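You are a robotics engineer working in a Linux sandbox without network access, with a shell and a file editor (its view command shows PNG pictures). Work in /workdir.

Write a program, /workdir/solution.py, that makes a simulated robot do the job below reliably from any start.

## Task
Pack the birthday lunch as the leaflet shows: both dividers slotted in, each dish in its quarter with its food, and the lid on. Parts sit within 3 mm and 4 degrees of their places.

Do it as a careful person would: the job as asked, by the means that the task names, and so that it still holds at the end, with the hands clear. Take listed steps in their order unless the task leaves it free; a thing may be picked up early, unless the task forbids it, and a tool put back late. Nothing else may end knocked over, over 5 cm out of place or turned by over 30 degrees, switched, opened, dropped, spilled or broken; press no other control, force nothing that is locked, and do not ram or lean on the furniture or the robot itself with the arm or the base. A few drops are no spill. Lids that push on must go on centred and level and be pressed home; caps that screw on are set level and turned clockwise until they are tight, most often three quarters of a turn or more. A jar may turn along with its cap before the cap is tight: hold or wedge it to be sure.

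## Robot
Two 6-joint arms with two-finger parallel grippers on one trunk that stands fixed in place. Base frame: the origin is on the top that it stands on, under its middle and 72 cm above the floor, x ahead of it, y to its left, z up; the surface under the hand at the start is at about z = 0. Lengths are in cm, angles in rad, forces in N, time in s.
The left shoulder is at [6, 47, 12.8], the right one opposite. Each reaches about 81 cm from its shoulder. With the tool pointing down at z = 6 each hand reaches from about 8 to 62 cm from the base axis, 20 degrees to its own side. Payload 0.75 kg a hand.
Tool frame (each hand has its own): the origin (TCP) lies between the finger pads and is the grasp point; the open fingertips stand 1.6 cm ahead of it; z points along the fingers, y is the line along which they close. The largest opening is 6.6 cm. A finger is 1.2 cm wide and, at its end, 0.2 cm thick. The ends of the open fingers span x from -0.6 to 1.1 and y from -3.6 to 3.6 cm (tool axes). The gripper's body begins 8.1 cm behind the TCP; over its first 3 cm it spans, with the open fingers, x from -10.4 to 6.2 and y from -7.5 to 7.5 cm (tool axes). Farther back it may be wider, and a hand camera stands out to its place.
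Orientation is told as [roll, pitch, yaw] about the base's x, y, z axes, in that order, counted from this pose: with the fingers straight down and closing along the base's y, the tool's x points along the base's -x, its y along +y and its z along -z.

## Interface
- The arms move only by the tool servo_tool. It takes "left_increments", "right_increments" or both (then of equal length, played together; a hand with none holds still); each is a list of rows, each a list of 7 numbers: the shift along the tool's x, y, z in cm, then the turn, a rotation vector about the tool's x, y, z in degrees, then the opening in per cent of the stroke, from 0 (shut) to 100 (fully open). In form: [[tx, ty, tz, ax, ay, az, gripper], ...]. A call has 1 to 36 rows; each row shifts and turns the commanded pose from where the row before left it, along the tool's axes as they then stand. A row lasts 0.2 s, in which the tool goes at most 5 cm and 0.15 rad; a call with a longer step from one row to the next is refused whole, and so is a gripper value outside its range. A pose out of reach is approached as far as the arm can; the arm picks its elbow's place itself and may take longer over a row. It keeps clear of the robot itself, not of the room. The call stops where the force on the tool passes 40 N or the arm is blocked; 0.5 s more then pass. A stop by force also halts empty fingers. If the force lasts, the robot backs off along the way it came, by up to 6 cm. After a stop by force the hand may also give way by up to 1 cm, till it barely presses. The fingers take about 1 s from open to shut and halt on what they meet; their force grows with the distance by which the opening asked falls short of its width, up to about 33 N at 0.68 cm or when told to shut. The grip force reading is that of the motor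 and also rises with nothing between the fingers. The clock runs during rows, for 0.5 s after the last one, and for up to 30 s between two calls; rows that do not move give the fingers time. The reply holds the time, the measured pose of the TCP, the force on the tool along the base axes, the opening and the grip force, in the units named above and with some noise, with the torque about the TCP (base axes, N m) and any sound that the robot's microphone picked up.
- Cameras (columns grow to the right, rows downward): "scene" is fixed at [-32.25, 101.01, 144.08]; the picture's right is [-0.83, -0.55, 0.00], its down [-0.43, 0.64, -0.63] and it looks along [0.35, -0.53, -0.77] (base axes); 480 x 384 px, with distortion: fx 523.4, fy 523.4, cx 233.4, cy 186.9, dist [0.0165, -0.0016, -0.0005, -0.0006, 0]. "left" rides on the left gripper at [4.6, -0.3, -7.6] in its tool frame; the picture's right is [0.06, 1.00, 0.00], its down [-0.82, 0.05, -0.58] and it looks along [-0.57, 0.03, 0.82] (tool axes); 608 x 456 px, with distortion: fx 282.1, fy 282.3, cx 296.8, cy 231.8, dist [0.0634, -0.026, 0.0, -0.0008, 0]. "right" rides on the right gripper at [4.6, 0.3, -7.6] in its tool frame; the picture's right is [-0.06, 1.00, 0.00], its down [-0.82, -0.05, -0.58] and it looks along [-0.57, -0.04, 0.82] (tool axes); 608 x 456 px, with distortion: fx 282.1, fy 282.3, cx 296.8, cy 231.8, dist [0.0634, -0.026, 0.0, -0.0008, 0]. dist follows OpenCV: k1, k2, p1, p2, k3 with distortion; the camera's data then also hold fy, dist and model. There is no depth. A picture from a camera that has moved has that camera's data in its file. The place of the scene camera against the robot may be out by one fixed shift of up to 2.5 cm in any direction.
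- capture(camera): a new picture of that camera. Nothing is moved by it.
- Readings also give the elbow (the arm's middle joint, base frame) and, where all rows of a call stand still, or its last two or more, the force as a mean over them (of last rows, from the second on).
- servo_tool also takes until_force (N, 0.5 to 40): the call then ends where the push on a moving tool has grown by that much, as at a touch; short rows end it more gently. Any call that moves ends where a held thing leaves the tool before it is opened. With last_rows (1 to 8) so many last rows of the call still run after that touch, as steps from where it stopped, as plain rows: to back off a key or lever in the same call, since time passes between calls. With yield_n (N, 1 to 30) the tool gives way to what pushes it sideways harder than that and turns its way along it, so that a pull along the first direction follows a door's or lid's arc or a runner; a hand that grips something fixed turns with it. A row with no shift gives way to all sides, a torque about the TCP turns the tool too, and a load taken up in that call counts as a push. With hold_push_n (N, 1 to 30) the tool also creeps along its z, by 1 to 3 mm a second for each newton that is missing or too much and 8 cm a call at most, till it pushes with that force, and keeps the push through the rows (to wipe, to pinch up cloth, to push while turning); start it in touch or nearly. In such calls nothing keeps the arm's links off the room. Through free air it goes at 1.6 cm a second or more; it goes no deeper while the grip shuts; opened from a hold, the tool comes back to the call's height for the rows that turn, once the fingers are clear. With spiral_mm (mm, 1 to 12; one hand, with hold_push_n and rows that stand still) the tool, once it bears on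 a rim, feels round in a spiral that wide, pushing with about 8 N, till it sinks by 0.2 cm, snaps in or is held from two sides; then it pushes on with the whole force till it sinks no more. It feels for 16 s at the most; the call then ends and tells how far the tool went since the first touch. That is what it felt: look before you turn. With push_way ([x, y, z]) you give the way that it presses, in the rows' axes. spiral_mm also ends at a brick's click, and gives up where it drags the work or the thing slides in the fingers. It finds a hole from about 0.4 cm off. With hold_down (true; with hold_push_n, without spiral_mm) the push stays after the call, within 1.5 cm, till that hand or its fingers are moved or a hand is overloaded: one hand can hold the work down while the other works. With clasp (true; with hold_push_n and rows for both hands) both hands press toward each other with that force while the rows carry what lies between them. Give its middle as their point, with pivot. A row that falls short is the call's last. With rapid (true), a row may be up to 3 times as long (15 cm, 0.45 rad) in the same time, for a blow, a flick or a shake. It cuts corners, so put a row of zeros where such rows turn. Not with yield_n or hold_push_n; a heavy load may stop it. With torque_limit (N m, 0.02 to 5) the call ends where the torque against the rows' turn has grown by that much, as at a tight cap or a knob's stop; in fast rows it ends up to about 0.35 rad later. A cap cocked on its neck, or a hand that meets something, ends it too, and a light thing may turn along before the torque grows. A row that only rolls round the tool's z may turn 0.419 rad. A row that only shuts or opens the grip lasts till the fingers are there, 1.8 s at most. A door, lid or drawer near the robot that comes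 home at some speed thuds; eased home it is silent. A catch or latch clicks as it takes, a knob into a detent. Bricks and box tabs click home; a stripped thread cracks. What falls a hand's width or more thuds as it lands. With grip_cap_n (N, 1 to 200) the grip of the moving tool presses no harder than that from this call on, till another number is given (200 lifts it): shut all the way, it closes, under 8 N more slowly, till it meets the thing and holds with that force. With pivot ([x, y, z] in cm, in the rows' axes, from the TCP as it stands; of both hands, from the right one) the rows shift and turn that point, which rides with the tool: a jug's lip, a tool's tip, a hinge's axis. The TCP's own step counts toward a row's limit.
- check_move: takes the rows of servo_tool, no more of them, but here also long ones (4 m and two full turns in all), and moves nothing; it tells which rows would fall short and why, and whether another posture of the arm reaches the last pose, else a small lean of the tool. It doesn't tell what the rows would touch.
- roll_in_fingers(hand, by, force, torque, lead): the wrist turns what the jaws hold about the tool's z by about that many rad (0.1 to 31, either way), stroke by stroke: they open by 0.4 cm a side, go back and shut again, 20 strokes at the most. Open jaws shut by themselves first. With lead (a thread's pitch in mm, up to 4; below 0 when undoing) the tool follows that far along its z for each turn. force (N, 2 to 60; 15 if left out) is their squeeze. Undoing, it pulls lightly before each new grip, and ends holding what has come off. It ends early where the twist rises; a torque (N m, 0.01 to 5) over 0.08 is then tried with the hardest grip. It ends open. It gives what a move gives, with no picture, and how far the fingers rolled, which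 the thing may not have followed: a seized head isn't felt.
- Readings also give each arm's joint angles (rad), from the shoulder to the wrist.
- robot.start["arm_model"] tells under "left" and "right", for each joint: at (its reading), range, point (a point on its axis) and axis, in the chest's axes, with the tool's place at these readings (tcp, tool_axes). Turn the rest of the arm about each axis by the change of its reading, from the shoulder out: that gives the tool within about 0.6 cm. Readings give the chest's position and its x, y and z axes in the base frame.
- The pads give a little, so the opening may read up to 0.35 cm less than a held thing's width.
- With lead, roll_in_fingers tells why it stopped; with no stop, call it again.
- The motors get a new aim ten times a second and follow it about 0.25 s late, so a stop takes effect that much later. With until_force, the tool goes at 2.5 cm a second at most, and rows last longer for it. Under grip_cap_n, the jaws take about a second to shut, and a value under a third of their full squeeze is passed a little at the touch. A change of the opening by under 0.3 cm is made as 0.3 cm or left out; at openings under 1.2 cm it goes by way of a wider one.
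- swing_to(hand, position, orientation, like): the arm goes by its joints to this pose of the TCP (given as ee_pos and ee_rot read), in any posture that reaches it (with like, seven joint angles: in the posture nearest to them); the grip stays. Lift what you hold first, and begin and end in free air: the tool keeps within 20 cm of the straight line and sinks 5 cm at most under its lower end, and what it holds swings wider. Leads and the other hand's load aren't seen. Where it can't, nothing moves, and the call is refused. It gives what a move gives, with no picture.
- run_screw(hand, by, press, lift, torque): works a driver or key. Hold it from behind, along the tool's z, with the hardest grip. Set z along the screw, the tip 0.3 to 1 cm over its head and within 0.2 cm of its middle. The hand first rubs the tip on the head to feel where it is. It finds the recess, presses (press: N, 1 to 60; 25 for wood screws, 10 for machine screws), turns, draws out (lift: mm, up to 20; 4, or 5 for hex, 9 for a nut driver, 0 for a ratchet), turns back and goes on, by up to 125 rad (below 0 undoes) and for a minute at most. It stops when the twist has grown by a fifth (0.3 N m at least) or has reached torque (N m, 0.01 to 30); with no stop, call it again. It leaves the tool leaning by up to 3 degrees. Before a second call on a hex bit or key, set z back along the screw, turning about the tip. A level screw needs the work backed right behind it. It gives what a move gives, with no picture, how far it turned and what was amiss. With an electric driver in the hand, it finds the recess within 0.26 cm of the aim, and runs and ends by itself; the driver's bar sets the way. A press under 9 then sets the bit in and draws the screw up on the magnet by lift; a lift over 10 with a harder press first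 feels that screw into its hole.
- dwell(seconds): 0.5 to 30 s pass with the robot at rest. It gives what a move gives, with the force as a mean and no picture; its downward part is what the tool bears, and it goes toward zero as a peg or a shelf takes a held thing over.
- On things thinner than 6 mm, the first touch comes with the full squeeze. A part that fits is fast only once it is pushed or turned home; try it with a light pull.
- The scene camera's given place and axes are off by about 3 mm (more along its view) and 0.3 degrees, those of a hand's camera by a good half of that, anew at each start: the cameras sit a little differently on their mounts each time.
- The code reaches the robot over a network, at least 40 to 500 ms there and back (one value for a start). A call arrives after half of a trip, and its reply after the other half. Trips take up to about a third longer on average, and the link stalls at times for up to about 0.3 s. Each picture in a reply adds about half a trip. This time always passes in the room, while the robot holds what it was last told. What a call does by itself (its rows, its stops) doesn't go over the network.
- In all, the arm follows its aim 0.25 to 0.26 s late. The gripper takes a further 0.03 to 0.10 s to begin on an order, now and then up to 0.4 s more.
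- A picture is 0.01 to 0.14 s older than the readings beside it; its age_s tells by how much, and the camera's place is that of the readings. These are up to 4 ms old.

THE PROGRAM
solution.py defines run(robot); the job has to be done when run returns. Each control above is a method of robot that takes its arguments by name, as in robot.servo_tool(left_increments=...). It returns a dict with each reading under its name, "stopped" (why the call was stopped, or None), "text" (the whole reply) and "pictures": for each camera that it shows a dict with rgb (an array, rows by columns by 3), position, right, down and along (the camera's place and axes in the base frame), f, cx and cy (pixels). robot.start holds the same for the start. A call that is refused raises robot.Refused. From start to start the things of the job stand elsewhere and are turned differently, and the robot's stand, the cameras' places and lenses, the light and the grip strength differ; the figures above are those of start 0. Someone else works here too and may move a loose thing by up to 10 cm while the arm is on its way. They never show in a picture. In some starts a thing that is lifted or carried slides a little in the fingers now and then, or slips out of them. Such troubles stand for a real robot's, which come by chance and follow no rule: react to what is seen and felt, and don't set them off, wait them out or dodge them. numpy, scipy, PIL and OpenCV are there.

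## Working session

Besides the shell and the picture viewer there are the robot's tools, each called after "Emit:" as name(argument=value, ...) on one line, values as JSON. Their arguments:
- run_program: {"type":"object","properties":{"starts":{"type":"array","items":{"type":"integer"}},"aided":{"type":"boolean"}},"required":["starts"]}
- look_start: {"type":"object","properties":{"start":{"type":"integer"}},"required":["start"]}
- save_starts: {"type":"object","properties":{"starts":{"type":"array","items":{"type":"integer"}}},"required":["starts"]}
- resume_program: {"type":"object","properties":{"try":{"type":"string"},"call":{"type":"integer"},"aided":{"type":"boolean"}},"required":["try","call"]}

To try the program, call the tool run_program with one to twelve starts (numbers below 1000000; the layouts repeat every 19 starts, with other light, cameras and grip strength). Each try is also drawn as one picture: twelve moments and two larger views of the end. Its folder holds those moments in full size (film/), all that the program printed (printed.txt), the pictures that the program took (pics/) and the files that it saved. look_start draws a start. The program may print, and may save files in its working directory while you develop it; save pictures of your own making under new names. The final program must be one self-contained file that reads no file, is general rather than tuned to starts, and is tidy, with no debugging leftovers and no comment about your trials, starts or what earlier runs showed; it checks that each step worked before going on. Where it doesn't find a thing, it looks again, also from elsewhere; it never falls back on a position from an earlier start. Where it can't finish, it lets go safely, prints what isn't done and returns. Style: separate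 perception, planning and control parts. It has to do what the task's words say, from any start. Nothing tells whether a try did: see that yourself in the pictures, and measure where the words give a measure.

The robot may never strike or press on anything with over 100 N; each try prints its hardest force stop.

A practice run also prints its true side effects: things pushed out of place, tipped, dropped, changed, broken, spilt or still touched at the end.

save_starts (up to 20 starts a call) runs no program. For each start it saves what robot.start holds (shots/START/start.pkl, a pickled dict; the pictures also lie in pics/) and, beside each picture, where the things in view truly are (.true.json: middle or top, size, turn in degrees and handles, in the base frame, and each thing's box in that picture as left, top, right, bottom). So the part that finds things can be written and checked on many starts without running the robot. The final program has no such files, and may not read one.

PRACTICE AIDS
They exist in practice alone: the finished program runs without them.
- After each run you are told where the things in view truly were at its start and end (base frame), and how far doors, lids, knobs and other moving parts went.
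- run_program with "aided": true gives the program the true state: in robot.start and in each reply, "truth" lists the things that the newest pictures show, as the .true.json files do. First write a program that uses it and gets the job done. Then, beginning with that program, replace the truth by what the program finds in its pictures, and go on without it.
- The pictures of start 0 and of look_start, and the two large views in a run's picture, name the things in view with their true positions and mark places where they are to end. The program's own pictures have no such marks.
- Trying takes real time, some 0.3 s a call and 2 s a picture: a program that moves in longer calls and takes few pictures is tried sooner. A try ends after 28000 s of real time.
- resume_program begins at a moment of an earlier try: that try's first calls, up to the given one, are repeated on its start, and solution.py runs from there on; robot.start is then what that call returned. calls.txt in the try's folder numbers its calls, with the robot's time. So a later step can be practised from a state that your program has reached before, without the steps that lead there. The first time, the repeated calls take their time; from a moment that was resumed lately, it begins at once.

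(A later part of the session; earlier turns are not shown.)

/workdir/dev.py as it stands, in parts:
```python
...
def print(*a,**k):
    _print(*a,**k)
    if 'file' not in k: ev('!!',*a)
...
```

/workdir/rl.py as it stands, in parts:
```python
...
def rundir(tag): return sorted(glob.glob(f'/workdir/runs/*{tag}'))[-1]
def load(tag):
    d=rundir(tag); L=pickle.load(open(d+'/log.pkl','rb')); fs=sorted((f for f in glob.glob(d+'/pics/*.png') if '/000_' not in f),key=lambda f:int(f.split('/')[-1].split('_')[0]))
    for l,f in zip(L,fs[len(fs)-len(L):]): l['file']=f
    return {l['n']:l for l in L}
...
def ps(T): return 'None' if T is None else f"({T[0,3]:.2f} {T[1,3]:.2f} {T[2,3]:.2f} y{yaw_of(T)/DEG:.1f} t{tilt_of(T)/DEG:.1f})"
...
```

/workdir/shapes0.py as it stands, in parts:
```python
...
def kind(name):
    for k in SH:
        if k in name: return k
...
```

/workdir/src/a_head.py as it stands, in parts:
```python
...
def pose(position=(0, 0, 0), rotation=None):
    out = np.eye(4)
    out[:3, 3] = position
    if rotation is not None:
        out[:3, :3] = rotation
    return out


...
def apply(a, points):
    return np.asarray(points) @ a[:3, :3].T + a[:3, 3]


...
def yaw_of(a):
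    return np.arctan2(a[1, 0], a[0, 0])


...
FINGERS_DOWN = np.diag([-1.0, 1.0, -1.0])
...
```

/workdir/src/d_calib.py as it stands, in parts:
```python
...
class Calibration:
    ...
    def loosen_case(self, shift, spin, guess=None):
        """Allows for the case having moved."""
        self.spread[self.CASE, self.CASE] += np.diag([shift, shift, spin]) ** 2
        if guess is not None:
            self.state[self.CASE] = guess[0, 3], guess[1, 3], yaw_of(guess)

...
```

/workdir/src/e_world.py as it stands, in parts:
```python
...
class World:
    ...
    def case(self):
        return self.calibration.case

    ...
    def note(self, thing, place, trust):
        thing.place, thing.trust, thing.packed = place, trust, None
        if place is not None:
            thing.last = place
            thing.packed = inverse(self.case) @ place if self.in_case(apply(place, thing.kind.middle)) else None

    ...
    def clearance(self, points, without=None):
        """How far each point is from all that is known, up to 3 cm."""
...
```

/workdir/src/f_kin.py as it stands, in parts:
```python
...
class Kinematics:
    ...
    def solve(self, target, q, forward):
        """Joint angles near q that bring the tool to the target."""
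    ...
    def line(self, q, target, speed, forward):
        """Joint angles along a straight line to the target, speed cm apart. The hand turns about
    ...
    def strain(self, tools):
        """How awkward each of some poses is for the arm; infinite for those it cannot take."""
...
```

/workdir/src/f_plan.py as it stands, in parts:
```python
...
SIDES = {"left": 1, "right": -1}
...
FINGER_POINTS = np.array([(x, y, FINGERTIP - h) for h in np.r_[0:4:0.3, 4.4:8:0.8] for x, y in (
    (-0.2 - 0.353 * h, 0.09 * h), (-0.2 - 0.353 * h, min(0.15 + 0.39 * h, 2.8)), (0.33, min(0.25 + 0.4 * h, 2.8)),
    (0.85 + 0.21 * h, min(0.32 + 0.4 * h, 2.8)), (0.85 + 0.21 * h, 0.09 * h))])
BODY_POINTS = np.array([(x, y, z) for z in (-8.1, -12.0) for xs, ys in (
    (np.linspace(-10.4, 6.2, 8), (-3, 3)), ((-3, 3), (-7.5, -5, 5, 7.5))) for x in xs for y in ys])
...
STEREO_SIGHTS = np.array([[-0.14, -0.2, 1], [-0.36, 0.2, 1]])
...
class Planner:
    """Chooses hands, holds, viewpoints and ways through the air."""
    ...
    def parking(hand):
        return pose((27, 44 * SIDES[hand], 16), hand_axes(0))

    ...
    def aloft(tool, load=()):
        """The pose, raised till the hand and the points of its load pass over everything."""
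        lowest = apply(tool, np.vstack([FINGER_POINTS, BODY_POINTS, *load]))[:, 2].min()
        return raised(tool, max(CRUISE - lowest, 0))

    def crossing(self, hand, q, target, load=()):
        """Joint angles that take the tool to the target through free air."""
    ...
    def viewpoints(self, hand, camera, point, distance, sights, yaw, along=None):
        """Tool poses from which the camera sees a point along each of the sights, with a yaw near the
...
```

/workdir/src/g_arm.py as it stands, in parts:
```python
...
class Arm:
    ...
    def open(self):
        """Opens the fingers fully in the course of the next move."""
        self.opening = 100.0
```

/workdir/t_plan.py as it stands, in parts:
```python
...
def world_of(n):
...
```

```bash
cd /workdir && cat rl.py moves.py; ./py moves.py 022_start10 022_start5 022_start9 022_start6 022_start7 022_start8 022_start4
```

```text
from t_spot import *
def rundir(tag): return sorted(glob.glob(f'/workdir/runs/*{tag}'))[-1]
def load(tag):
    d=rundir(tag); L=pickle.load(open(d+'/log.pkl','rb')); fs=sorted((f for f in glob.glob(d+'/pics/*.png') if '/000_' not in f),key=lambda f:int(f.split('/')[-1].split('_')[0]))
    for l,f in zip(L,fs[len(fs)-len(L):]): l['file']=f
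    return {l['n']:l for l in L}
def view(l):
    return mkview({**l,'rgb':cv2.imread(l['file'])[...,::-1]})
def ps(T): return 'None' if T is None else f"({T[0,3]:.2f} {T[1,3]:.2f} {T[2,3]:.2f} y{yaw_of(T)/DEG:.1f} t{tilt_of(T)/DEG:.1f})"
def show(ims,sc=.75,out='tmp/m.png'):
    ims=[cv2.resize(np.ascontiguousarray(i[::-1,::-1]).astype(np.uint8),None,fx=sc,fy=sc,interpolation=cv2.INTER_AREA if sc<1 else cv2.INTER_CUBIC) for i in ims]
    sheet(ims,out,max(1,int(1500//ims[0].shape[1])))
def dots(im,px,col,r=1):
    for p in px: cv2.circle(im,(int(p[0]*8),int(p[1]*8)),int(8*r),col,-1,16,3)
if __name__=='__main__':
    L=load(sys.argv[1]); show([view(L[n]).rgb for n in eval(sys.argv[2])],float(sys.argv[3]) if len(sys.argv)>3 else .75)
# when things truly jumped between looks (not held)
from rl import *
for tag in sys.argv[1:]:
  L=load(tag); prev={}; out=[]; held=None
  for n,l in L.items():
    for t in l['truth'] or []:
        if t['name']=='omelette slice': continue
        c=np.r_[t['centre'],t['yaw'],t['tilt']]; p=prev.get(t['name'])
        if p is not None and length(c[:3]-p[1][:3])>1.5 and not any(NAMES.get(L[m]['load'])==t['name'] for m in L if p[0]<=m<=n): out.append(f"{t['name']} {p[0]}->{n} {p[1]} -> {c}")
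        prev[t['name']]=(n,c)
  print(tag,*out,sep='\n   ')
022_start10
   white round dish 580->586 [  31.9  -13.4    2.  -178.     0. ] -> [  29.3  -10.1    6.8 -177.     7. ]
   white round dish 586->588 [  29.3  -10.1    6.8 -177.     7. ] -> [  34.8  -12.9    7.  -177.     7. ]
   simmered pumpkin piece 586->588 [ 29.3 -10.    7.2 -90.    7. ] -> [ 34.9 -12.8   7.5 -90.    7. ]
   white round dish 588->590 [  34.8  -12.9    7.  -177.     7. ] -> [  27.7  -12.8    6.7 -132.     6. ]
   simmered pumpkin piece 588->590 [ 34.9 -12.8   7.5 -90.    7. ] -> [ 27.7 -12.7   7.2 -46.    6. ]
   white round dish 590->592 [  27.7  -12.8    6.7 -132.     6. ] -> [  33.9  -11.2    6.8 -132.     7. ]
   simmered pumpkin piece 590->592 [ 27.7 -12.7   7.2 -46.    6. ] -> [ 33.9 -11.1   7.3 -46.    7. ]
   white round dish 592->594 [  33.9  -11.2    6.8 -132.     7. ] -> [ 34.5 -16.7   6.9   4.    7. ]
   simmered pumpkin piece 592->594 [ 33.9 -11.1   7.3 -46.    7. ] -> [ 34.4 -16.8   7.4  89.    7. ]
   white round dish 594->596 [ 34.5 -16.7   6.9   4.    7. ] -> [ 29.1 -14.1   6.5   4.    7. ]
   simmered pumpkin piece 594->596 [ 34.4 -16.8   7.4  89.    7. ] -> [ 29.  -14.1   7.   89.    7. ]
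   white round dish 596->598 [ 29.1 -14.1   6.5   4.    7. ] -> [ 33.6 -14.2  19.8  78.    7. ]
   simmered pumpkin piece 596->598 [ 29.  -14.1   7.   89.    7. ] -> [ 33.6 -14.3  20.2 163.    7. ]
   white round dish 598->600 [ 33.6 -14.2  19.8  78.    7. ] -> [ 30.7 -12.8  19.3  78.    7. ]
   simmered pumpkin piece 598->600 [ 33.6 -14.3  20.2 163.    7. ] -> [ 30.7 -12.8  19.8 164.    7. ]
   white round dish 600->602 [ 30.7 -12.8  19.3  78.    7. ] -> [ 37.2  -8.9   7.1 168.    6. ]
   simmered pumpkin piece 600->602 [ 30.7 -12.8  19.8 164.    7. ] -> [  37.3   -8.9    7.6 -107.     6. ]
   white round dish 602->604 [ 37.2  -8.9   7.1 168.    6. ] -> [ 41.8 -13.6   6.5 168.    7. ]
   simmered pumpkin piece 602->604 [  37.3   -8.9    7.6 -107.     6. ] -> [  41.9  -13.6    7.  -107.     7. ]
   white round dish 604->606 [ 41.8 -13.6   6.5 168.    7. ] -> [ 38.3 -13.6  19.9 123.    0. ]
   simmered pumpkin piece 604->606 [  41.9  -13.6    7.  -107.     7. ] -> [  38.3  -13.7   20.4 -152.     0. ]
   white round dish 606->608 [ 38.3 -13.6  19.9 123.    0. ] -> [ 40.5 -16.1  19.2 138.    8. ]
   simmered pumpkin piece 606->608 [  38.3  -13.7   20.4 -152.     0. ] -> [  40.4  -16.3   19.6 -137.     8. ]
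   white round dish 608->610 [ 40.5 -16.1  19.2 138.    8. ] -> [ 30.8 -11.8  19.  108.    6. ]
   simmered pumpkin piece 608->610 [  40.4  -16.3   19.6 -137.     8. ] -> [  30.8  -11.9   19.4 -167.     6. ]
   white round dish 610->612 [ 30.8 -11.8  19.  108.    6. ] -> [ 35.2 -12.    6.8 -71.    6. ]
   simmered pumpkin piece 610->612 [  30.8  -11.9   19.4 -167.     6. ] -> [ 35.2 -11.9   7.3  13.    6. ]
   white round dish 612->614 [ 35.2 -12.    6.8 -71.    6. ] -> [ 36.7  -6.    6.9 -72.    7. ]
   simmered pumpkin piece 612->614 [ 35.2 -11.9   7.3  13.    6. ] -> [36.7 -5.9  7.4 12.   7. ]
   white round dish 614->616 [ 36.7  -6.    6.9 -72.    7. ] -> [ 38.7 -10.2  19.6  34.    7. ]
   simmered pumpkin piece 614->616 [36.7 -5.9  7.4 12.   7. ] -> [ 38.6 -10.2  20.  119.    7. ]
   white round dish 616->618 [ 38.7 -10.2  19.6  34.    7. ] -> [ 44.4 -20.6   6.6 -27.   21. ]
   simmered pumpkin piece 616->618 [ 38.6 -10.2  20.  119.    7. ] -> [ 44.3 -20.6   7.   58.   21. ]
   white round dish 618->620 [ 44.4 -20.6   6.6 -27.   21. ] -> [ 41.1 -15.2   6.3 -27.   21. ]
   simmered pumpkin piece 618->620 [ 44.3 -20.6   7.   58.   21. ] -> [ 40.7 -15.7   6.6  59.   21. ]
   white round dish 620->622 [ 41.1 -15.2   6.3 -27.   21. ] -> [ 45.8 -18.8  18.5  34.   13. ]
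   simmered pumpkin piece 620->622 [ 40.7 -15.7   6.6  59.   21. ] -> [ 46.1 -19.3  18.8 119.   13. ]
   white round dish 622->624 [ 45.8 -18.8  18.5  34.   13. ] -> [  41.6  -27.2    6.6 -101.    14. ]
   simmered pumpkin piece 622->624 [ 46.1 -19.3  18.8 119.   13. ] -> [ 41.1 -27.1   6.9 -16.   14. ]
   white round dish 624->626 [  41.6  -27.2    6.6 -101.    14. ] -> [  46.3  -22.6    6.4 -101.    14. ]
   simmered pumpkin piece 624->626 [ 41.1 -27.1   6.9 -16.   14. ] -> [ 45.7 -22.4   6.7 -16.   14. ]
   white round dish 626->628 [  46.3  -22.6    6.4 -101.    14. ] -> [ 45.9 -26.2  19.4 139.    1. ]
   simmered pumpkin piece 626->628 [ 45.7 -22.4   6.7 -16.   14. ] -> [  46.3  -25.9   19.9 -137.     1. ]
   white round dish 628->630 [ 45.9 -26.2  19.4 139.    1. ] -> [ 40.1 -15.9  18.8 140.    7. ]
   simmered pumpkin piece 628->630 [  46.3  -25.9   19.9 -137.     1. ] -> [  40.5  -15.6   19.3 -136.     7. ]
   white round dish 630->632 [ 40.1 -15.9  18.8 140.    7. ] -> [ 35.4 -35.2  19.1 139.    7. ]
   simmered pumpkin piece 630->632 [  40.5  -15.6   19.3 -136.     7. ] -> [  35.8  -34.8   19.5 -136.     7. ]
   white round dish 632->634 [ 35.4 -35.2  19.1 139.    7. ] -> [ 30.9 -12.   19.1 110.    7. ]
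   simmered pumpkin piece 632->634 [  35.8  -34.8   19.5 -136.     7. ] -> [  31.5  -11.9   19.5 -166.     7. ]
   white round dish 634->636 [ 30.9 -12.   19.1 110.    7. ] -> [ 23.2 -32.7  19.2 139.    7. ]
   simmered pumpkin piece 634->636 [  31.5  -11.9   19.5 -166.     7. ] -> [  23.6  -32.3   19.6 -136.     7. ]
   white round dish 636->638 [ 23.2 -32.7  19.2 139.    7. ] -> [ 41.3 -55.3  19.  140.    7. ]
   simmered pumpkin piece 636->638 [  23.6  -32.3   19.6 -136.     7. ] -> [  41.7  -54.9   19.4 -136.     7. ]
   white round dish 638->640 [ 41.3 -55.3  19.  140.    7. ] -> [ 15.5 -12.8  19.4 139.    7. ]
   simmered pumpkin piece 638->640 [  41.7  -54.9   19.4 -136.     7. ] -> [  15.9  -12.4   19.8 -136.     7. ]
   white round dish 640->642 [ 15.5 -12.8  19.4 139.    7. ] -> [ 18.8 -15.4   7.1 -55.    5. ]
   simmered pumpkin piece 640->642 [  15.9  -12.4   19.8 -136.     7. ] -> [ 18.4 -15.7   7.5  30.    5. ]
   white round dish 642->644 [ 18.8 -15.4   7.1 -55.    5. ] -> [ 19.2  -9.6   6.9 -55.    0. ]
   simmered pumpkin piece 642->644 [ 18.4 -15.7   7.5  30.    5. ] -> [18.8 -9.8  7.4 29.   0. ]
   white round dish 644->646 [ 19.2  -9.6   6.9 -55.    0. ] -> [ 22.8 -12.4  18.5  81.    1. ]
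   simmered pumpkin piece 644->646 [18.8 -9.8  7.4 29.   0. ] -> [ 23.1 -12.6  19.  165.    1. ]
   white round dish 646->648 [ 22.8 -12.4  18.5  81.    1. ] -> [ 29.5  -8.1   6.  110.    1. ]
   simmered pumpkin piece 646->648 [ 23.1 -12.6  19.  165.    1. ] -> [  29.9   -8.1    6.5 -165.     1. ]
   white round dish 648->650 [ 29.5  -8.1   6.  110.    1. ] -> [ 28.  -14.1   6.  111.    1. ]
   simmered pumpkin piece 648->650 [  29.9   -8.1    6.5 -165.     1. ] -> [  28.4  -14.1    6.5 -165.     1. ]
   white round dish 650->652 [ 28.  -14.1   6.  111.    1. ] -> [ 27.9 -13.   19.2  65.    1. ]
   simmered pumpkin piece 650->652 [  28.4  -14.1    6.5 -165.     1. ] -> [ 28.2 -13.2  19.6 150.    1. ]
   white round dish 652->654 [ 27.9 -13.   19.2  65.    1. ] -> [ 29.4 -21.5   6.9 -99.    0. ]
   simmered pumpkin piece 652->654 [ 28.2 -13.2  19.6 150.    1. ] -> [ 29.  -21.3   7.3 -15.    0. ]
   white round dish 654->656 [ 29.4 -21.5   6.9 -99.    0. ] -> [ 33.9 -17.1   6.9 -99.    0. ]
   simmered pumpkin piece 654->656 [ 29.  -21.3   7.3 -15.    0. ] -> [ 33.5 -17.    7.3 -15.    0. ]
   white round dish 656->658 [ 33.9 -17.1   6.9 -99.    0. ] -> [ 35.2 -19.1  18.7 126.    1. ]
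   simmered pumpkin piece 656->658 [ 33.5 -17.    7.3 -15.    0. ] -> [  35.6  -19.    19.1 -150.     1. ]
   white round dish 658->660 [ 35.2 -19.1  18.7 126.    1. ] -> [ 31.2 -11.8  18.6 111.    1. ]
   simmered pumpkin piece 658->660 [  35.6  -19.    19.1 -150.     1. ] -> [  31.6  -11.8   19.1 -165.     1. ]
   white round dish 660->662 [ 31.2 -11.8  18.6 111.    1. ] -> [ 40.1 -10.4   5.6  36.    1. ]
   simmered pumpkin piece 660->662 [  31.6  -11.8   19.1 -165.     1. ] -> [ 40.2 -10.7   6.1 120.    1. ]
   lacquer lunch case 662->665 [ 27.4  -7.5   2.8 -91.    0. ] -> [ 22.1  -6.8   2.8 -97.    0. ]
   long divider 662->665 [ 27.4  -7.5   2.6 -91.    0. ] -> [ 22.   -6.8   2.6 -96.    0. ]
   short divider 662->665 [27.4 -7.5  2.6 -1.   0. ] -> [22.1 -6.8  2.6 -6.   0. ]
   blue oblong dish 662->665 [32.2 -1.7  1.6 89.   0. ] -> [27.5 -1.5  1.6 83.   0. ]
   green oblong dish 662->665 [ 22.6 -13.3   1.6 -89.    0. ] -> [ 16.7 -12.1   1.6 -95.    0. ]
   white round dish 662->665 [ 40.1 -10.4   5.6  36.    1. ] -> [ 34.3 -10.8   5.7  36.    1. ]
   pink round dish 662->665 [ 22.6  -1.7   2.  170.    0. ] -> [ 17.9  -0.4   2.  164.    0. ]
   grilled salmon piece 662->665 [ 32.2  -1.6   2.  -89.    0. ] -> [ 27.5  -1.4   2.  -95.    0. ]
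   simmered pumpkin piece 662->665 [ 40.2 -10.7   6.1 120.    1. ] -> [ 34.4 -11.2   6.2 120.    1. ]
   moulded rice 662->665 [ 22.7  -1.6   2.6 -19.    0. ] -> [ 17.9  -0.4   2.6 -24.    0. ]
   white round dish 665->668 [ 34.3 -10.8   5.7  36.    1. ] -> [29.3 -7.6 15.4 96.   1. ]
   simmered pumpkin piece 665->668 [ 34.4 -11.2   6.2 120.    1. ] -> [  29.6   -7.7   15.8 -179.     1. ]
   white round dish 668->670 [29.3 -7.6 15.4 96.   1. ] -> [29.7  1.8 23.9 21.  21. ]
   simmered pumpkin piece 668->670 [  29.6   -7.7   15.8 -179.     1. ] -> [ 29.8   1.3  24.2 105.   21. ]
   white round dish 670->672 [29.7  1.8 23.9 21.  21. ] -> [ 28.2 -13.3  26.5  51.    1. ]
   simmered pumpkin piece 670->672 [ 29.8   1.3  24.2 105.   21. ] -> [ 28.4 -13.6  27.  136.    1. ]
   white round dish 672->674 [ 28.2 -13.3  26.5  51.    1. ] -> [23.7 -8.1 15.2 66.   1. ]
   simmered pumpkin piece 672->674 [ 28.4 -13.6  27.  136.    1. ] -> [ 24.   -8.3  15.6 151.    1. ]
   white round dish 674->676 [23.7 -8.1 15.2 66.   1. ] -> [ 28.7  -3.9   6.1 171.    1. ]
   simmered pumpkin piece 674->676 [ 24.   -8.3  15.6 151.    1. ] -> [  28.8   -3.6    6.5 -104.     1. ]
   lacquer lunch case 676->678 [ 22.1  -6.8   2.8 -97.    0. ] -> [  26.2   -8.8    2.8 -106.     0. ]
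   long divider 676->678 [ 22.   -6.8   2.6 -96.    0. ] -> [  26.2   -8.8    2.6 -106.     0. ]
   short divider 676->678 [22.1 -6.8  2.6 -6.   0. ] -> [ 26.2  -8.8   2.6 -16.    0. ]
   blue oblong dish 676->678 [27.5 -1.5  1.6 83.   0. ] -> [32.4 -4.5  1.6 73.   0. ]
   green oblong dish 676->678 [ 16.7 -12.1   1.6 -95.    0. ] -> [  20.   -13.1    1.6 -104.     0. ]
   white round dish 676->678 [ 28.7  -3.9   6.1 171.    1. ] -> [ 33.1  -8.4   6.  172.    1. ]
   pink round dish 676->678 [ 17.9  -0.4   2.  164.    0. ] -> [ 23.1  -1.8   2.  154.    0. ]
   grilled salmon piece 676->678 [ 27.5  -1.4   2.  -95.    0. ] -> [  32.4   -4.4    2.  -104.     0. ]
   simmered pumpkin piece 676->678 [  28.8   -3.6    6.5 -104.     1. ] -> [  33.2   -8.1    6.5 -104.     1. ]
   moulded rice 676->678 [ 17.9  -0.4   2.6 -24.    0. ] -> [ 23.2  -1.8   2.6 -34.    0. ]
022_start5
022_start9
022_start6
022_start7
   white round dish 224->230 [  10.7    0.6    1.4 -107.     0. ] -> [  11.6    5.6    1.4 -107.     0. ]
022_start8
   white round dish 181->183 [  35.4   48.1    2.2 -102.     0. ] -> [  30.4   41.8    2.2 -102.     0. ]
022_start4
   simmered pumpkin piece 579->581 [ 32.7  40.8   1.9 -59.   18. ] -> [ 37.5  43.3   1.5 -57.    0. ]
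```

```bash
cd /workdir && sed -n '566,587p' runs/022_start10/texts.txt | cut -c1-170; awk '$1>=560 && $1<=590' runs/022_start10/events.txt | cut -c1-200; ./py rl.py 022_start10 "[580,586]" 1.1
```

```text
566 servo_tool right t=992.0 pos=[11.63, 0.11, 8.73] F=[-0.3, -2.4, -0.2] w=4.68 ff=0.0 | right joints allow a turn about the tool's z of: [1.571, -4.363]
567 servo_tool right t=993.2 pos=[11.88, 0.21, 8.73] F=[-1.1, -2.9, -0.8] w=4.68 ff=0.2 | right joints allow a turn about the tool's z of: [1.571, -4.363]
568 servo_tool right t=994.5 pos=[11.87, 0.07, 4.85] F=[-0.1, -0.7, 1.2] w=4.68 ff=0.0 | right joints allow a turn about the tool's z of: [1.571, -4.363]
569 servo_tool right t=995.8 pos=[11.97, 0.27, 4.83] F=[0.0, 0.9, -0.1] w=4.68 ff=0.0 | right joints allow a turn about the tool's z of: [1.571, -4.363]
570 servo_tool right t=997.1 pos=[11.96, 0.26, 4.83] F=[0.1, 3.1, 0.3] w=4.68 ff=0.1 | right joints allow a turn about the tool's z of: [1.571, -4.363]
571 capture right t=None pos=None F=None w=None ff=None | taken
572 servo_tool right t=999.4 pos=[11.99, 0.17, 2.96] F=[0.2, 0.5, 0.3] w=4.68 ff=0.1 | right joints allow a turn about the tool's z of: [1.571, -4.363]
573 servo_tool right t=1002.4 pos=[11.93, 0.13, 2.66] F=[0.5, -2.1, 3.2] w=2.96 ff=3.8 | right joints allow a turn about the tool's z of: [1.571, -4.363]
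574 servo_tool right t=1004.3 pos=[11.83, 0.27, 9.63] F=[0.9, 0.1, -1.6] w=2.96 ff=4.8 | right joints allow a turn about the tool's z of: [1.571, -4.363]
575 capture right t=None pos=None F=None w=None ff=None | taken
576 servo_tool right t=1008.7 pos=[31.71, -13.05, 9.73] F=[2.8, 3.8, -0.4] w=2.96 ff=3.9 | right joints allow a turn about the tool's z of: [3.491, -2.443]
577 capture right t=None pos=None F=None w=None ff=None | taken
578 servo_tool right t=1010.9 pos=[31.62, -12.99, 9.79] F=[2.4, 2.3, -0.5] w=2.96 ff=3.7 | right joints allow a turn about the tool's z of: [3.491, -2.443]
579 servo_tool right t=1012.4 pos=[31.68, -12.99, 5.65] F=[0.2, 0.0, 0.8] w=2.96 ff=3.8 | right joints allow a turn about the tool's z of: [3.491, -2.443]
580 capture right t=None pos=None F=None w=None ff=None | taken
581 servo_tool right t=1015.0 pos=[31.66, -13.02, 3.74] F=[0.5, 0.4, 2.9] w=2.96 ff=4.0 | right joints allow a turn about the tool's z of: [3.491, -2.443]
582 servo_tool right t=1016.3 pos=[31.67, -12.99, 3.73] F=[0.1, -0.1, -0.8] w=2.96 ff=3.9 | right joints allow a turn about the tool's z of: [3.491, -2.443]
583 servo_tool right t=1017.8 pos=[31.68, -12.98, 3.74] F=[0.8, -0.2, -0.8] w=3.2 ff=0.0 | right joints allow a turn about the tool's z of: [3.491, -2.443]
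584 servo_tool right t=1019.0 pos=[31.56, -13.06, 8.38] F=[0.7, 0.5, -1.2] w=3.2 ff=0.1 | right joints allow a turn about the tool's z of: [3.491, -2.443]
585 servo_tool right t=1020.6 pos=[28.86, -9.47, 8.27] F=[-1.9, -3.5, -1.0] w=3.2 ff=0.0 | right joints allow a turn about the tool's z of: [3.316, -2.618]
586 capture right t=None pos=None F=None w=None ff=None | taken
587 servo_tool right t=1022.7 pos=[34.5, -12.22, 8.57] F=[-3.4, -2.2, 0.3] w=3.32 ff=0.0 | right joints allow a turn about the tool's z of: [3.491, -2.443]
563 locate pumpkin r 0.81/0.96 (11.37 0.08 0.00 y0.9 t0.0) true(11.7 0.2 0.0 y-179.0 t0)
565   confirm 0.86/1.00 [-0.02 -0.01 -0.   -0.03]
571   confirm 0.80/1.00 [-0.01  0.01 -0.    0.1 ]
574   took r goal cost 1.6 pitch 6 w 2.96
575   inhand firm [-0.03 -0.    0.03 -0.21  0.28 -0.21] true(11.7 0.2 7.0 y-179.0 t0) (11.35 0.11 7.02 y1.2 t0.4)
577   inhand firm [-0.   -0.01  0.02 -0.18  0.52 -0.11] true(32.1 -13.5 7.0 y-91.0 t1) (31.76 -13.58 7.26 y89.2 t0.8)
580   inhand firm [-0.03  0.01  0.03  0.26 -0.02 -0.43] true(31.9 -13.4 2.9 y-91.0 t2) (31.65 -13.43 3.09 y89.7 t0.3)
582   steady True 1 [ 0.05 -0.01 -0.01  0.12  0.26 -0.1 ]
588 locate pumpkin r None
588 !! pumpkin: the pumpkin is not where it was seen
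```

View /workdir/tmp/m.png

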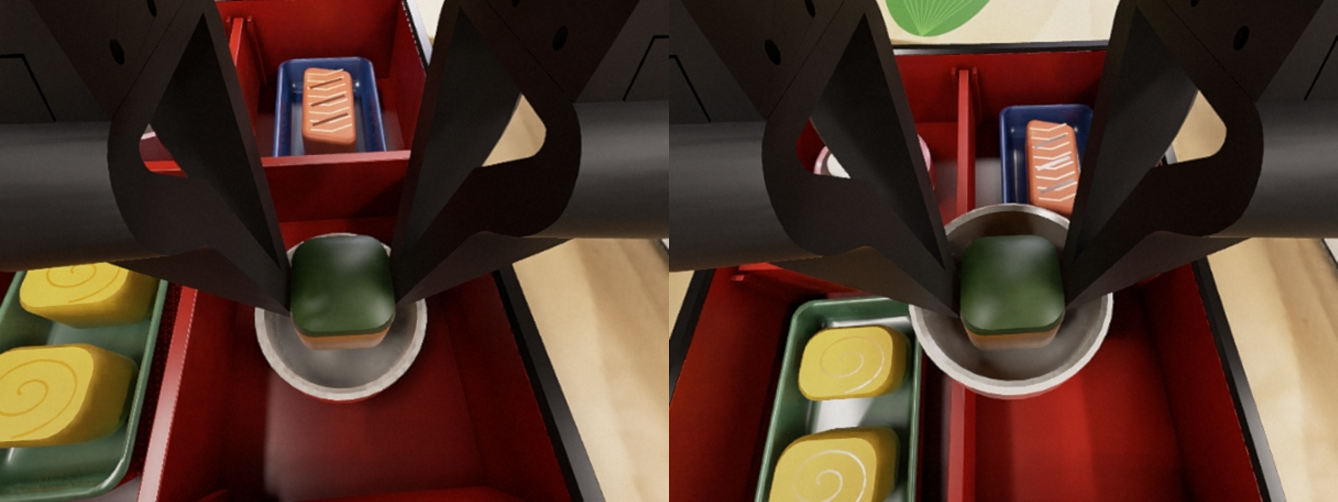

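```bash
cd /workdir && cat > tmp/t.py <<'EOF'
from rl import *
from t_plan import world_of
def why(pl,hand,q,target,load=()):
    forward=partial(pl.world.calibration.tool,hand)
    try: J=np.vstack([q,pl.kinematics[hand].line(q,target,4.5,forward)])
    except Trouble as e: print('  line:',e); return
    tools=np.array([forward(r) for r in J]); pts=np.array([apply(t,np.vstack([FINGER_POINTS[:5],BODY_POINTS,*load])) for t in tools])
    print('  gaps',pl.world.clearance(pts).min(1),'steps',np.abs(np.diff(J,axis=0)).max(1))
w=world_of(11); pl=Planner(w); k=pl.kinematics['right']; print(k.at,k.limits.T)
why(pl,'right',k.at,pl.parking('right'))
for tag in ('022_start5','022_start9','022_start7','022_start6'):
    L=load(tag); ns=[n for n in L]
    n0=[int(l.split()[0]) for l in open(rundir(tag)+'/events.txt') if 'no free way' in l][0]
    l=L[max(n for n in ns if n<=n0)]; print(tag,n0,l['n'],l['hand'],l['q'],ps(l['tool']),l['load'])
    print(*[x[:130] for x in open(rundir(tag)+'/texts.txt').read().split('\n')[n0-3:n0+1]],sep='\n')
EOF
./py tmp/t.py; cat > dz.py <<'EOF'
# sinking of the hand during the closing call of each take
import sys,glob,re,numpy as np
for d in sorted(glob.glob(f'/workdir/runs/{sys.argv[1]}*')):
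    T=[re.match(r'(\d+) (\w+) (\w+) t=\S+ pos=(\[.*?\]|None) F=.*? w=(\S+) ff=(\S+)',l) for l in open(d+'/texts.txt')]
    T=[(int(m[1]),eval(m[4]),eval(m[5]),eval(m[6])) for m in T if m and m[4]!='None']
    print(d[-8:],[round(b[1][2]-a[1][2],2) for a,b in zip(T,T[1:]) if b[3]>2.5 and a[3]<1.5 and b[2]<a[2]-.1][:30])
EOF
./py dz.py 022
```

```text
[0.98 0.75 0.43 0.   1.98 0.98] [[-3.05 -1.82  0.03 -3.05 -1.83 -3.05]
 [ 3.05  1.22  3.11  3.05  2.2   3.05]]
  gaps [3. 3. 3. 3. 3. 3. 3. 3. 3. 3. 3.] steps [0.5  0.28 0.21 0.18 0.15 0.13 0.12 0.12 0.14 0.17]
022_start5 212 203 left [1.21 0.8  0.91 0.04 1.18 2.81] (26.45 -10.56 6.08 y-88.5 t163.7) green dish
210 servo_tool left t=321.3 pos=[26.42, -9.91, 3.63] F=[1.4, 0.8, 1.6] w=0.22 ff=33.4 | left joints allow a turn about the tool's 
211 servo_tool left t=322.6 pos=[26.14, -10.04, 3.71] F=[-0.4, 1.7, -1.9] w=0.67 ff=0.0 | left joints allow a turn about the tool'
212 servo_tool left t=323.6 pos=[25.89, -10.29, 8.71] F=[0.2, 0.5, -1.2] w=0.67 ff=0.1 | left joints allow a turn about the tool's
213 servo_tool left t=337.0 pos=[26.17, 44.18, 15.82] F=[1.2, -0.3, 0.5] w=6.59 ff=0.1 | left joints allow a turn about the tool's
022_start9 264 246 left [ 1.27  0.8   0.95 -0.08  1.09  2.83] (26.00 -10.33 5.36 y-88.4 t163.0) green dish
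262 servo_tool left t=438.7 pos=[25.27, -11.05, 3.18] F=[0.8, -0.2, 3.0] w=0.32 ff=23.3 | left joints allow a turn about the tool'
263 servo_tool left t=439.9 pos=[24.62, -11.22, 3.17] F=[-0.2, 0.7, -0.6] w=0.65 ff=0.3 | left joints allow a turn about the tool'
264 servo_tool left t=441.3 pos=[23.98, -11.49, 8.31] F=[-0.4, 0.4, -1.8] w=0.63 ff=0.1 | left joints allow a turn about the tool'
265 servo_tool left t=456.8 pos=[27.03, 44.93, 15.19] F=[2.3, -0.7, 1.3] w=6.6 ff=0.0 | left joints allow a turn about the tool's 
022_start7 285 278 left [ 0.68  0.4   1.45 -0.01  1.43  2.01] (40.13 18.16 10.09 y-103.4 t175.6) green dish
283 servo_tool left t=549.1 pos=[12.69, 9.14, 2.99] F=[0.2, -0.3, 0.8] w=1.87 ff=0.2 | left joints allow a turn about the tool's z
284 servo_tool left t=550.7 pos=[12.73, 9.17, 8.72] F=[-0.4, -0.5, -1.8] w=1.87 ff=0.0 | left joints allow a turn about the tool's
285 servo_tool left t=553.8 pos=[25.47, 45.14, 16.03] F=[-0.1, -0.2, -2.5] w=1.87 ff=0.0 | left joints allow a turn about the tool
286 servo_tool right t=558.3 pos=[17.07, 1.46, 9.04] F=[-1.1, -1.1, 0.5] w=6.6 ff=0.0 | right joints allow a turn about the tool's
022_start6 235 222 left [0.82 0.58 1.14 0.09 1.47 2.17] (38.94 9.02 10.47 y-102.4 t176.2) green dish
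233 servo_tool left t=353.2 pos=[11.65, 7.59, 8.52] F=[0.7, -0.8, -2.0] w=1.87 ff=0.2 | left joints allow a turn about the tool's 
234 servo_tool left t=354.0 pos=[11.66, 7.51, 8.68] F=[0.7, -0.1, -2.1] w=1.87 ff=0.0 | left joints allow a turn about the tool's 
235 servo_tool left t=356.9 pos=[26.58, 43.48, 15.5] F=[-1.4, 0.0, -1.3] w=1.87 ff=0.1 | left joints allow a turn about the tool's
236 servo_tool right t=361.1 pos=[17.01, 1.33, 8.72] F=[-0.1, -1.7, -0.2] w=6.6 ff=0.0 | right joints allow a turn about the tool'
_start10 [-0.07, -0.1, -0.08, -0.08, 0.02, -0.2, -0.04, -0.03, 0.47, -0.16, -0.12, -0.04, -0.31, -0.12, -0.18, 0.01, -0.3]
_start11 []
2_start4 [-0.07, 0.01, -0.05, -0.04, -0.07, -0.05, -0.01, -0.01, -0.01, 0.02, -0.14, -0.14, -0.08, 0.03, -0.09, -0.09, -0.16, -0.17, -0.16, -0.1]
2_start5 [-0.09, -0.08, -0.08, -0.09, -0.04, -0.16]
2_start6 [-0.06, 0.0, -0.07, 0.07, -0.27, 0.44, -0.03, -0.03, -0.06, 0.0, 0.02, -0.01, 0.13, 0.07, -0.05, -0.19, 0.0, -0.06, -0.02, 0.03, -0.04, -0.1, -0.05, -0.05, -0.09, 0.0, -0.01, -0.01, 0.02, -0.03]
2_start7 [-0.06, 0.02, -0.06, -0.05, -0.15, -0.07, -0.23, -0.06, -0.02, -0.05, 0.0, -0.12, -0.2, -0.14, -0.11, -0.16, 0.0, 0.0]
2_start8 [-0.05, -0.05, 0.01, -0.09, 0.02, 0.17, 0.07, 0.02, -0.05, 0.02, 0.34, 0.12, 0.06, -0.25, -0.18, 0.02, -0.09, 0.02, -0.21, -0.06, -0.24, 0.1, 0.02, 0.0, -0.02]
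2_start9 [-0.14, 0.0, 0.11, -0.14, -0.07, 0.1]
```

```bash
cd /workdir && sed -n 1,30p t_in.py | cut -c1-220; sed -n '286,290p' runs/022_start7/texts.txt | cut -c1-150; awk '$1>=278 && $1<=300' runs/022_start7/events.txt | cut -c1-200;  awk '$1>=225 && $1<=265' runs/022_start9/events.txt | cut -c1-200 | uniq;  sed -n '240,264p' runs/022_start9/texts.txt | cut -c1-110
```

```text
# offline evaluation of in-case / on-board sightings against truth
from rl import *
import re
def tpose(t):
    return flat_pose(t['centre'][0],t['centre'][1],t['foot_top_z'][0],t['yaw']*DEG)
def cases(tag,words=('locate','seated')):
    L=load(tag); ns=sorted(L); out=[]
    for line in open(rundir(tag)+'/events.txt'):
        m=re.match(r'(\d+) (locate|seated) (.*) [lr] (None|[\d.]+/[\d.]+ \((\S+) (\S+) (\S+) y(\S+) t(\S+)\))',line)
        if not m or m[2] not in words or int(m[1]) not in L: continue
        i=ns.index(int(m[1])); l=L[ns[i]]
        est=None if m[4]=='None' else flat_pose(*map(float,m.group(5,6,7)),float(m[8])*DEG)
        out.append(dict(n=ns[i],name=m[3],ls=[L[ns[i-1]],l],est=est,case=L[ns[min(i+1,len(ns)-1)]]['case'],how=m[2]))
    return out
def truth_of(c,near):
    ts=[t for l in c['ls'][::-1] for t in l['truth']]
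    tc=[t for t in ts if 'lunch case' in t['name']]; tt=[t for t in ts if t['name']==NAMES[c['name']]]
    if not tt: return None,None
    return tpose(min(tt,key=lambda t:length(np.array(t['centre'])-near[:3,3]))), tpose(tc[0]) if tc else None
class FakeCal:
    kinematics={}
    def __init__(s,case): s.case=case
def mkworld(l,case):
    w=World(FakeCal(case)); w.case_known=True
    for t,(name,place,packed,trust) in zip(w.things,l['things']): t.place,t.packed,t.trust=place,packed,trust
    return w
def pick(w,c):
    ts=[t for t in w.things if t.name==c['name']]
    if len(ts)==1: return ts[0]
    if c['est'] is None: return None
286 servo_tool right t=558.3 pos=[17.07, 1.46, 9.04] F=[-1.1, -1.1, 0.5] w=6.6 ff=0.0 | right joints allow a turn about the tool's z of: [1.047, -4.88
287 capture right t=None pos=None F=None w=None ff=None | taken
288 servo_tool right t=560.5 pos=[10.06, 0.91, 9.18] F=[1.1, 2.9, -1.5] w=6.6 ff=0.0 | right joints allow a turn about the tool's z of: [1.047, -5.061
289 capture right t=None pos=None F=None w=None ff=None | taken
290 servo_tool right t=565.4 pos=[11.07, 2.81, 8.98] F=[-0.2, -3.9, -0.7] w=6.6 ff=0.1 | right joints allow a turn about the tool's z of: [1.571, -4.3
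278   inhand firm [-0.05  0.16  0.49 -9.75 -0.28 -0.13] true(41.5 18.1 6.2 y-102.0 t10) (42.27 17.29 6.70 y76.6 t10.2)
285 !! green dish: there is no free way to a pose
285 !! green dish: there is no free way to a pose
289 locate green dish r 0.87/0.92 (11.62 5.01 0.01 y0.3 t0.1) true(10.9 5.4 0.0 y-179.0 t0)
291   confirm 0.78/0.85 [0.02 0.04 0.   0.17]
295   confirm 0.86/0.72 [-0.04 -0.04  0.03 -0.16]
298   took r goal cost 4.4 pitch 13 w 0.22
299   inhand firm [-0.15 -0.17  0.41  9.91  0.    2.13] true(10.8 5.2 6.0 y-178.0 t10) (11.57 4.69 6.59 y0.7 t10.2)
226   confirm 0.89/0.83 [-0.   -0.03  0.    0.42]
230   confirm 0.89/0.75 [-0.01 -0.06  0.06 -0.25]
237   took l goal cost 5.0 pitch 18 w 0.24
238   inhand firm [ 0.02 -0.14  0.31  8.65 -0.2   2.67] true(41.5 17.8 6.3 y-102.0 t9) (41.31 17.83 6.94 y78.3 t9.1)
241   inhand firm [0.   0.   0.05 0.37 0.16 0.08] true(25.4 -11.3 6.8 y93.0 t9) (25.70 -11.42 7.20 y-87.3 t8.4)
246   inhand firm [-0.01 -0.02 -0.06  0.66 -0.02  0.28] true(23.4 -11.2 1.7 y93.0 t10) (23.68 -11.33 2.29 y-87.3 t9.6)
262   steady False 15 [ 0.03 -0.09  0.12  0.1  -0.04 -0.11]
264 !! green dish: there is no free way to a pose
264 !! STOPPED the green dish could not be put in its place
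240 servo_tool left t=412.5 pos=[27.66, -11.06, 10.04] F=[-2.4, 6.0, -2.3] w=0.24 ff=22.7 | left joints allow 
241 capture left t=None pos=None F=None w=None ff=None | taken
242 servo_tool left t=414.2 pos=[27.7, -11.13, 9.9] F=[-2.7, 5.9, -1.6] w=0.24 ff=23.2 | left joints allow a t
243 servo_tool left t=415.4 pos=[25.33, -10.87, 10.29] F=[2.4, -6.7, 0.6] w=0.24 ff=22.7 | left joints allow a
244 servo_tool left t=416.6 pos=[25.4, -10.95, 10.33] F=[0.2, -1.1, -0.1] w=0.24 ff=22.7 | left joints allow a
245 servo_tool left t=418.2 pos=[25.46, -11.01, 5.09] F=[-0.2, -1.9, 0.2] w=0.24 ff=22.8 | left joints allow a
246 capture left t=None pos=None F=None w=None ff=None | taken
247 servo_tool left t=420.7 pos=[25.59, -10.96, 3.42] F=[1.4, -0.4, 5.6] w=0.27 ff=23.2 | left joints allow a 
248 servo_tool left t=421.9 pos=[25.63, -10.93, 3.33] F=[0.0, 3.0, 3.9] w=0.29 ff=23.2 | left joints allow a t
249 servo_tool left t=423.1 pos=[25.66, -10.92, 3.21] F=[2.4, -1.3, 3.5] w=0.31 ff=22.9 | left joints allow a 
250 servo_tool left t=424.3 pos=[25.63, -10.85, 3.07] F=[2.6, -5.5, 3.8] w=0.32 ff=22.4 | left joints allow a 
251 servo_tool left t=425.5 pos=[25.58, -10.86, 3.2] F=[1.7, -0.9, 3.4] w=0.31 ff=22.9 | left joints allow a t
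252 servo_tool left t=426.7 pos=[25.57, -10.88, 3.17] F=[1.5, 1.6, 4.9] w=0.32 ff=23.3 | left joints allow a t
253 servo_tool left t=427.9 pos=[25.54, -10.87, 3.12] F=[2.5, -3.8, 3.5] w=0.32 ff=22.8 | left joints allow a 
254 servo_tool left t=429.1 pos=[25.51, -10.9, 3.14] F=[1.3, -1.5, 2.9] w=0.32 ff=22.9 | left joints allow a t
255 servo_tool left t=430.3 pos=[25.49, -10.91, 3.17] F=[1.6, 1.0, 2.4] w=0.32 ff=23.0 | left joints allow a t
256 servo_tool left t=431.5 pos=[25.47, -10.91, 3.2] F=[1.1, 0.8, 3.3] w=0.32 ff=23.2 | left joints allow a tu
257 servo_tool left t=432.7 pos=[25.36, -11.03, 3.34] F=[-0.2, 6.3, 3.4] w=0.29 ff=23.2 | left joints allow a 
258 servo_tool left t=433.9 pos=[25.32, -11.0, 3.28] F=[2.4, -1.4, 5.5] w=0.31 ff=23.3 | left joints allow a t
259 servo_tool left t=435.1 pos=[25.37, -10.99, 3.04] F=[0.9, 5.9, 3.7] w=0.34 ff=22.5 | left joints allow a t
260 servo_tool left t=436.3 pos=[25.35, -11.01, 3.08] F=[1.5, -1.4, 3.6] w=0.34 ff=23.1 | left joints allow a 
261 servo_tool left t=437.5 pos=[25.32, -11.03, 3.09] F=[1.6, 0.9, 3.3] w=0.32 ff=23.0 | left joints allow a t
262 servo_tool left t=438.7 pos=[25.27, -11.05, 3.18] F=[0.8, -0.2, 3.0] w=0.32 ff=23.3 | left joints allow a 
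263 servo_tool left t=439.9 pos=[24.62, -11.22, 3.17] F=[-0.2, 0.7, -0.6] w=0.65 ff=0.3 | left joints allow a 
264 servo_tool left t=441.3 pos=[23.98, -11.49, 8.31] F=[-0.4, 0.4, -1.8] w=0.63 ff=0.1 | left joints allow a 
```

```bash
cd /workdir && cat > t_cross.py <<'EOF'
from rl import *
from t_plan import world_of
from collections import Counter
def why(pl,hand,q,target,load=()):
    forward=partial(pl.world.calibration.tool,hand)
    try: J=np.vstack([q,pl.kinematics[hand].line(q,target,4.5,forward)])
    except Trouble as e: return str(e)
    tools=np.array([forward(r) for r in J]); pts=np.array([apply(t,np.vstack([FINGER_POINTS[:5],BODY_POINTS,*load])) for t in tools])
    g=pl.world.clearance(pts).min(1); s=np.abs(np.diff(J,axis=0))
    return f'gap {g.min():.1f} {g[0]:.1f} {g[-1]:.1f} step {s.max():.2f} j{s.max(0).argmax()}'
rng=np.random.default_rng(int(sys.argv[1])); C=Counter()
for n in (5,7,8,6):
    w=world_of(n); pl=Planner(w)
    for hand in SIDES:
        k=pl.kinematics[hand]; fw=partial(w.calibration.tool,hand)
        q=k.solve(pl.parking(hand),np.array([0,.3,1.4,0,1.5,0]),fw)
        for i in range(25):
            p=np.array([rng.uniform(9,42),rng.uniform(-15,45)*SIDES[hand],1.5])
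            tools,cost=pl.viewpoints(hand,np.array([4.65,0,-7.64]),p,15,STEREO_SIGHTS,rng.uniform(0,6.3))
            if not np.isfinite(cost): continue
            for t in tools+([pl.parking(hand)] if rng.random()<.4 else []):
                try: q=pl.crossing(hand,q,pl.aloft(t))[-1]; C['ok']+=1
                except Trouble: C['fail']+=1; print(n,hand,q,ps(fw(q)),'->',ps(t),why(pl,hand,q,t)); break
print(C)
EOF
./py t_cross.py 0
```

```text
Counter({'ok': 478})
```

```bash
cd /workdir && cat > tmp/t.py <<'EOF'
import sys; sys.argv=['',0]
exec(open('t_cross.py').read().split('rng=')[0])
def setup(tag,n,st):
    L=load(tag); l=L[n]; w=world_of(st); w.calibration.loosen_case(0,0,l['case'])
    for t,(name,place,packed,trust) in zip(w.things,l['things']): t.place,t.packed,t.trust=place,packed,trust
    return L,l,w,Planner(w)
L,l,w,pl=setup('022_start7',287,7); th=w.things[4]; print(ps(th.place))
for hand in ('right',):
    k=pl.kinematics[hand]; fw=partial(w.calibration.tool,hand); q=k.solve(pl.parking(hand),np.array([0,.3,1.4,0,1.5,0]),fw)
    for yaw in (0,2.4,4.8):
        tools,cost=pl.viewpoints(hand,np.array([4.65,0,-7.64]),apply(th.place,th.kind.middle),11+th.kind.radius,STEREO_SIGHTS,yaw,yaw_of(th.place))
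        print(yaw,cost,ps(tools[0]),why(pl,hand,q,pl.aloft(tools[0])))
        try: pl.crossing(hand,q,pl.aloft(tools[0]))
        except Trouble as e: print(e)
L,l,w,pl=setup('022_start5',203,5); th=w.things[4]; w.note(th,w.case@th.goal,.9); hand='left'
k=pl.kinematics[hand]; fw=partial(w.calibration.tool,hand); q=k.solve(pl.aloft(fw(l['q'])),l['q'],fw)
for yaw in (yaw_of(fw(q)@pose(rotation=FINGERS_DOWN)),2.4,4.8):
  for h in SIDES:
    tools,cost=pl.viewpoints(h,np.array([4.65,0,-7.64]),apply(th.place,th.kind.middle),11+th.kind.radius,STEREO_SIGHTS,yaw,yaw_of(th.place))
    print(h,yaw,cost,ps(tools[0]),why(pl,hand,q,pl.aloft(tools[0])) if h==hand else '')
print(why(pl,hand,q,pl.parking(hand)))
EOF
./py tmp/t.py
```

```text
(11.61 4.95 0.29 y0.5 t0.0)
0 1.525382402277276 (17.27 1.52 8.73 y120.0 t154.0) gap 1.8 3.0 1.8 step 0.25 j5
2.4 1.4531667925712517 (8.43 8.09 9.33 y-90.0 t175.0) gap -1.1 3.0 1.4 step 0.40 j2
there is no free way to a pose
4.8 1.3221557276160012 (17.27 1.52 8.73 y120.0 t154.0) gap 1.8 3.0 1.8 step 0.25 j5
left 1.6105842258261949 1.5574034108568302 (16.99 -10.85 8.73 y-30.0 t154.0) a pose is out of reach
right 1.6105842258261949 0.4889581036961112 (19.52 -14.18 9.20 y-0.0 t168.0) 
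left 2.4 1.3362630323895124 (16.99 -10.85 8.73 y-30.0 t154.0) a pose is out of reach
right 2.4 0.14014994691457697 (19.52 -14.18 9.20 y-0.0 t168.0) 
left 4.8 2.1113589960930548 (16.99 -10.85 8.73 y-30.0 t154.0) a pose is out of reach
right 4.8 0.4650973129654766 (27.70 -7.81 9.20 y180.0 t168.0) 
gap 3.0 3.0 3.0 step 0.28 j5
```

```bash
cd /workdir && cat >> tmp/t.py <<'EOF'
tools,cost=pl.viewpoints('left',np.array([4.65,0,-7.64]),apply(th.place,th.kind.middle),11+th.kind.radius,STEREO_SIGHTS,1.6,yaw_of(th.place))
T=pl.aloft(tools[0]); print('q',q, k.strain(np.array(tools)))
for tool in (fw(q),T):
    D=pose((26,24,17),tool[:3,:3]); print('detour',why(pl,hand,q,D))
    try:
        q2=k.line(q,D,4.5,fw)[-1]; print(q2,why(pl,hand,q2,T)); J=k.line(q2,T,4.5,fw); print(J[-1])
    except Trouble as e: print(e)
EOF
./py tmp/t.py | tail -7
```

```text
q [1.21 0.79 0.83 0.04 1.26 2.82] [0.04 0.  ]
detour gap 3.0 3.0 3.0 step 0.30 j2
[ 0.76 -0.29  2.1   0.16  1.13  2.32] gap 0.3 3.0 1.4 step 0.13 j5
[ 1.51  0.71  1.03 -0.41  1.17 -2.04]
detour gap 3.0 3.0 3.0 step 0.22 j5
[ 0.98 -0.41  2.24 -0.25  0.91 -2.57] gap -0.0 3.0 1.4 step 0.24 j2
[ 1.51  0.71  1.03 -0.41  1.17 -2.04]
```

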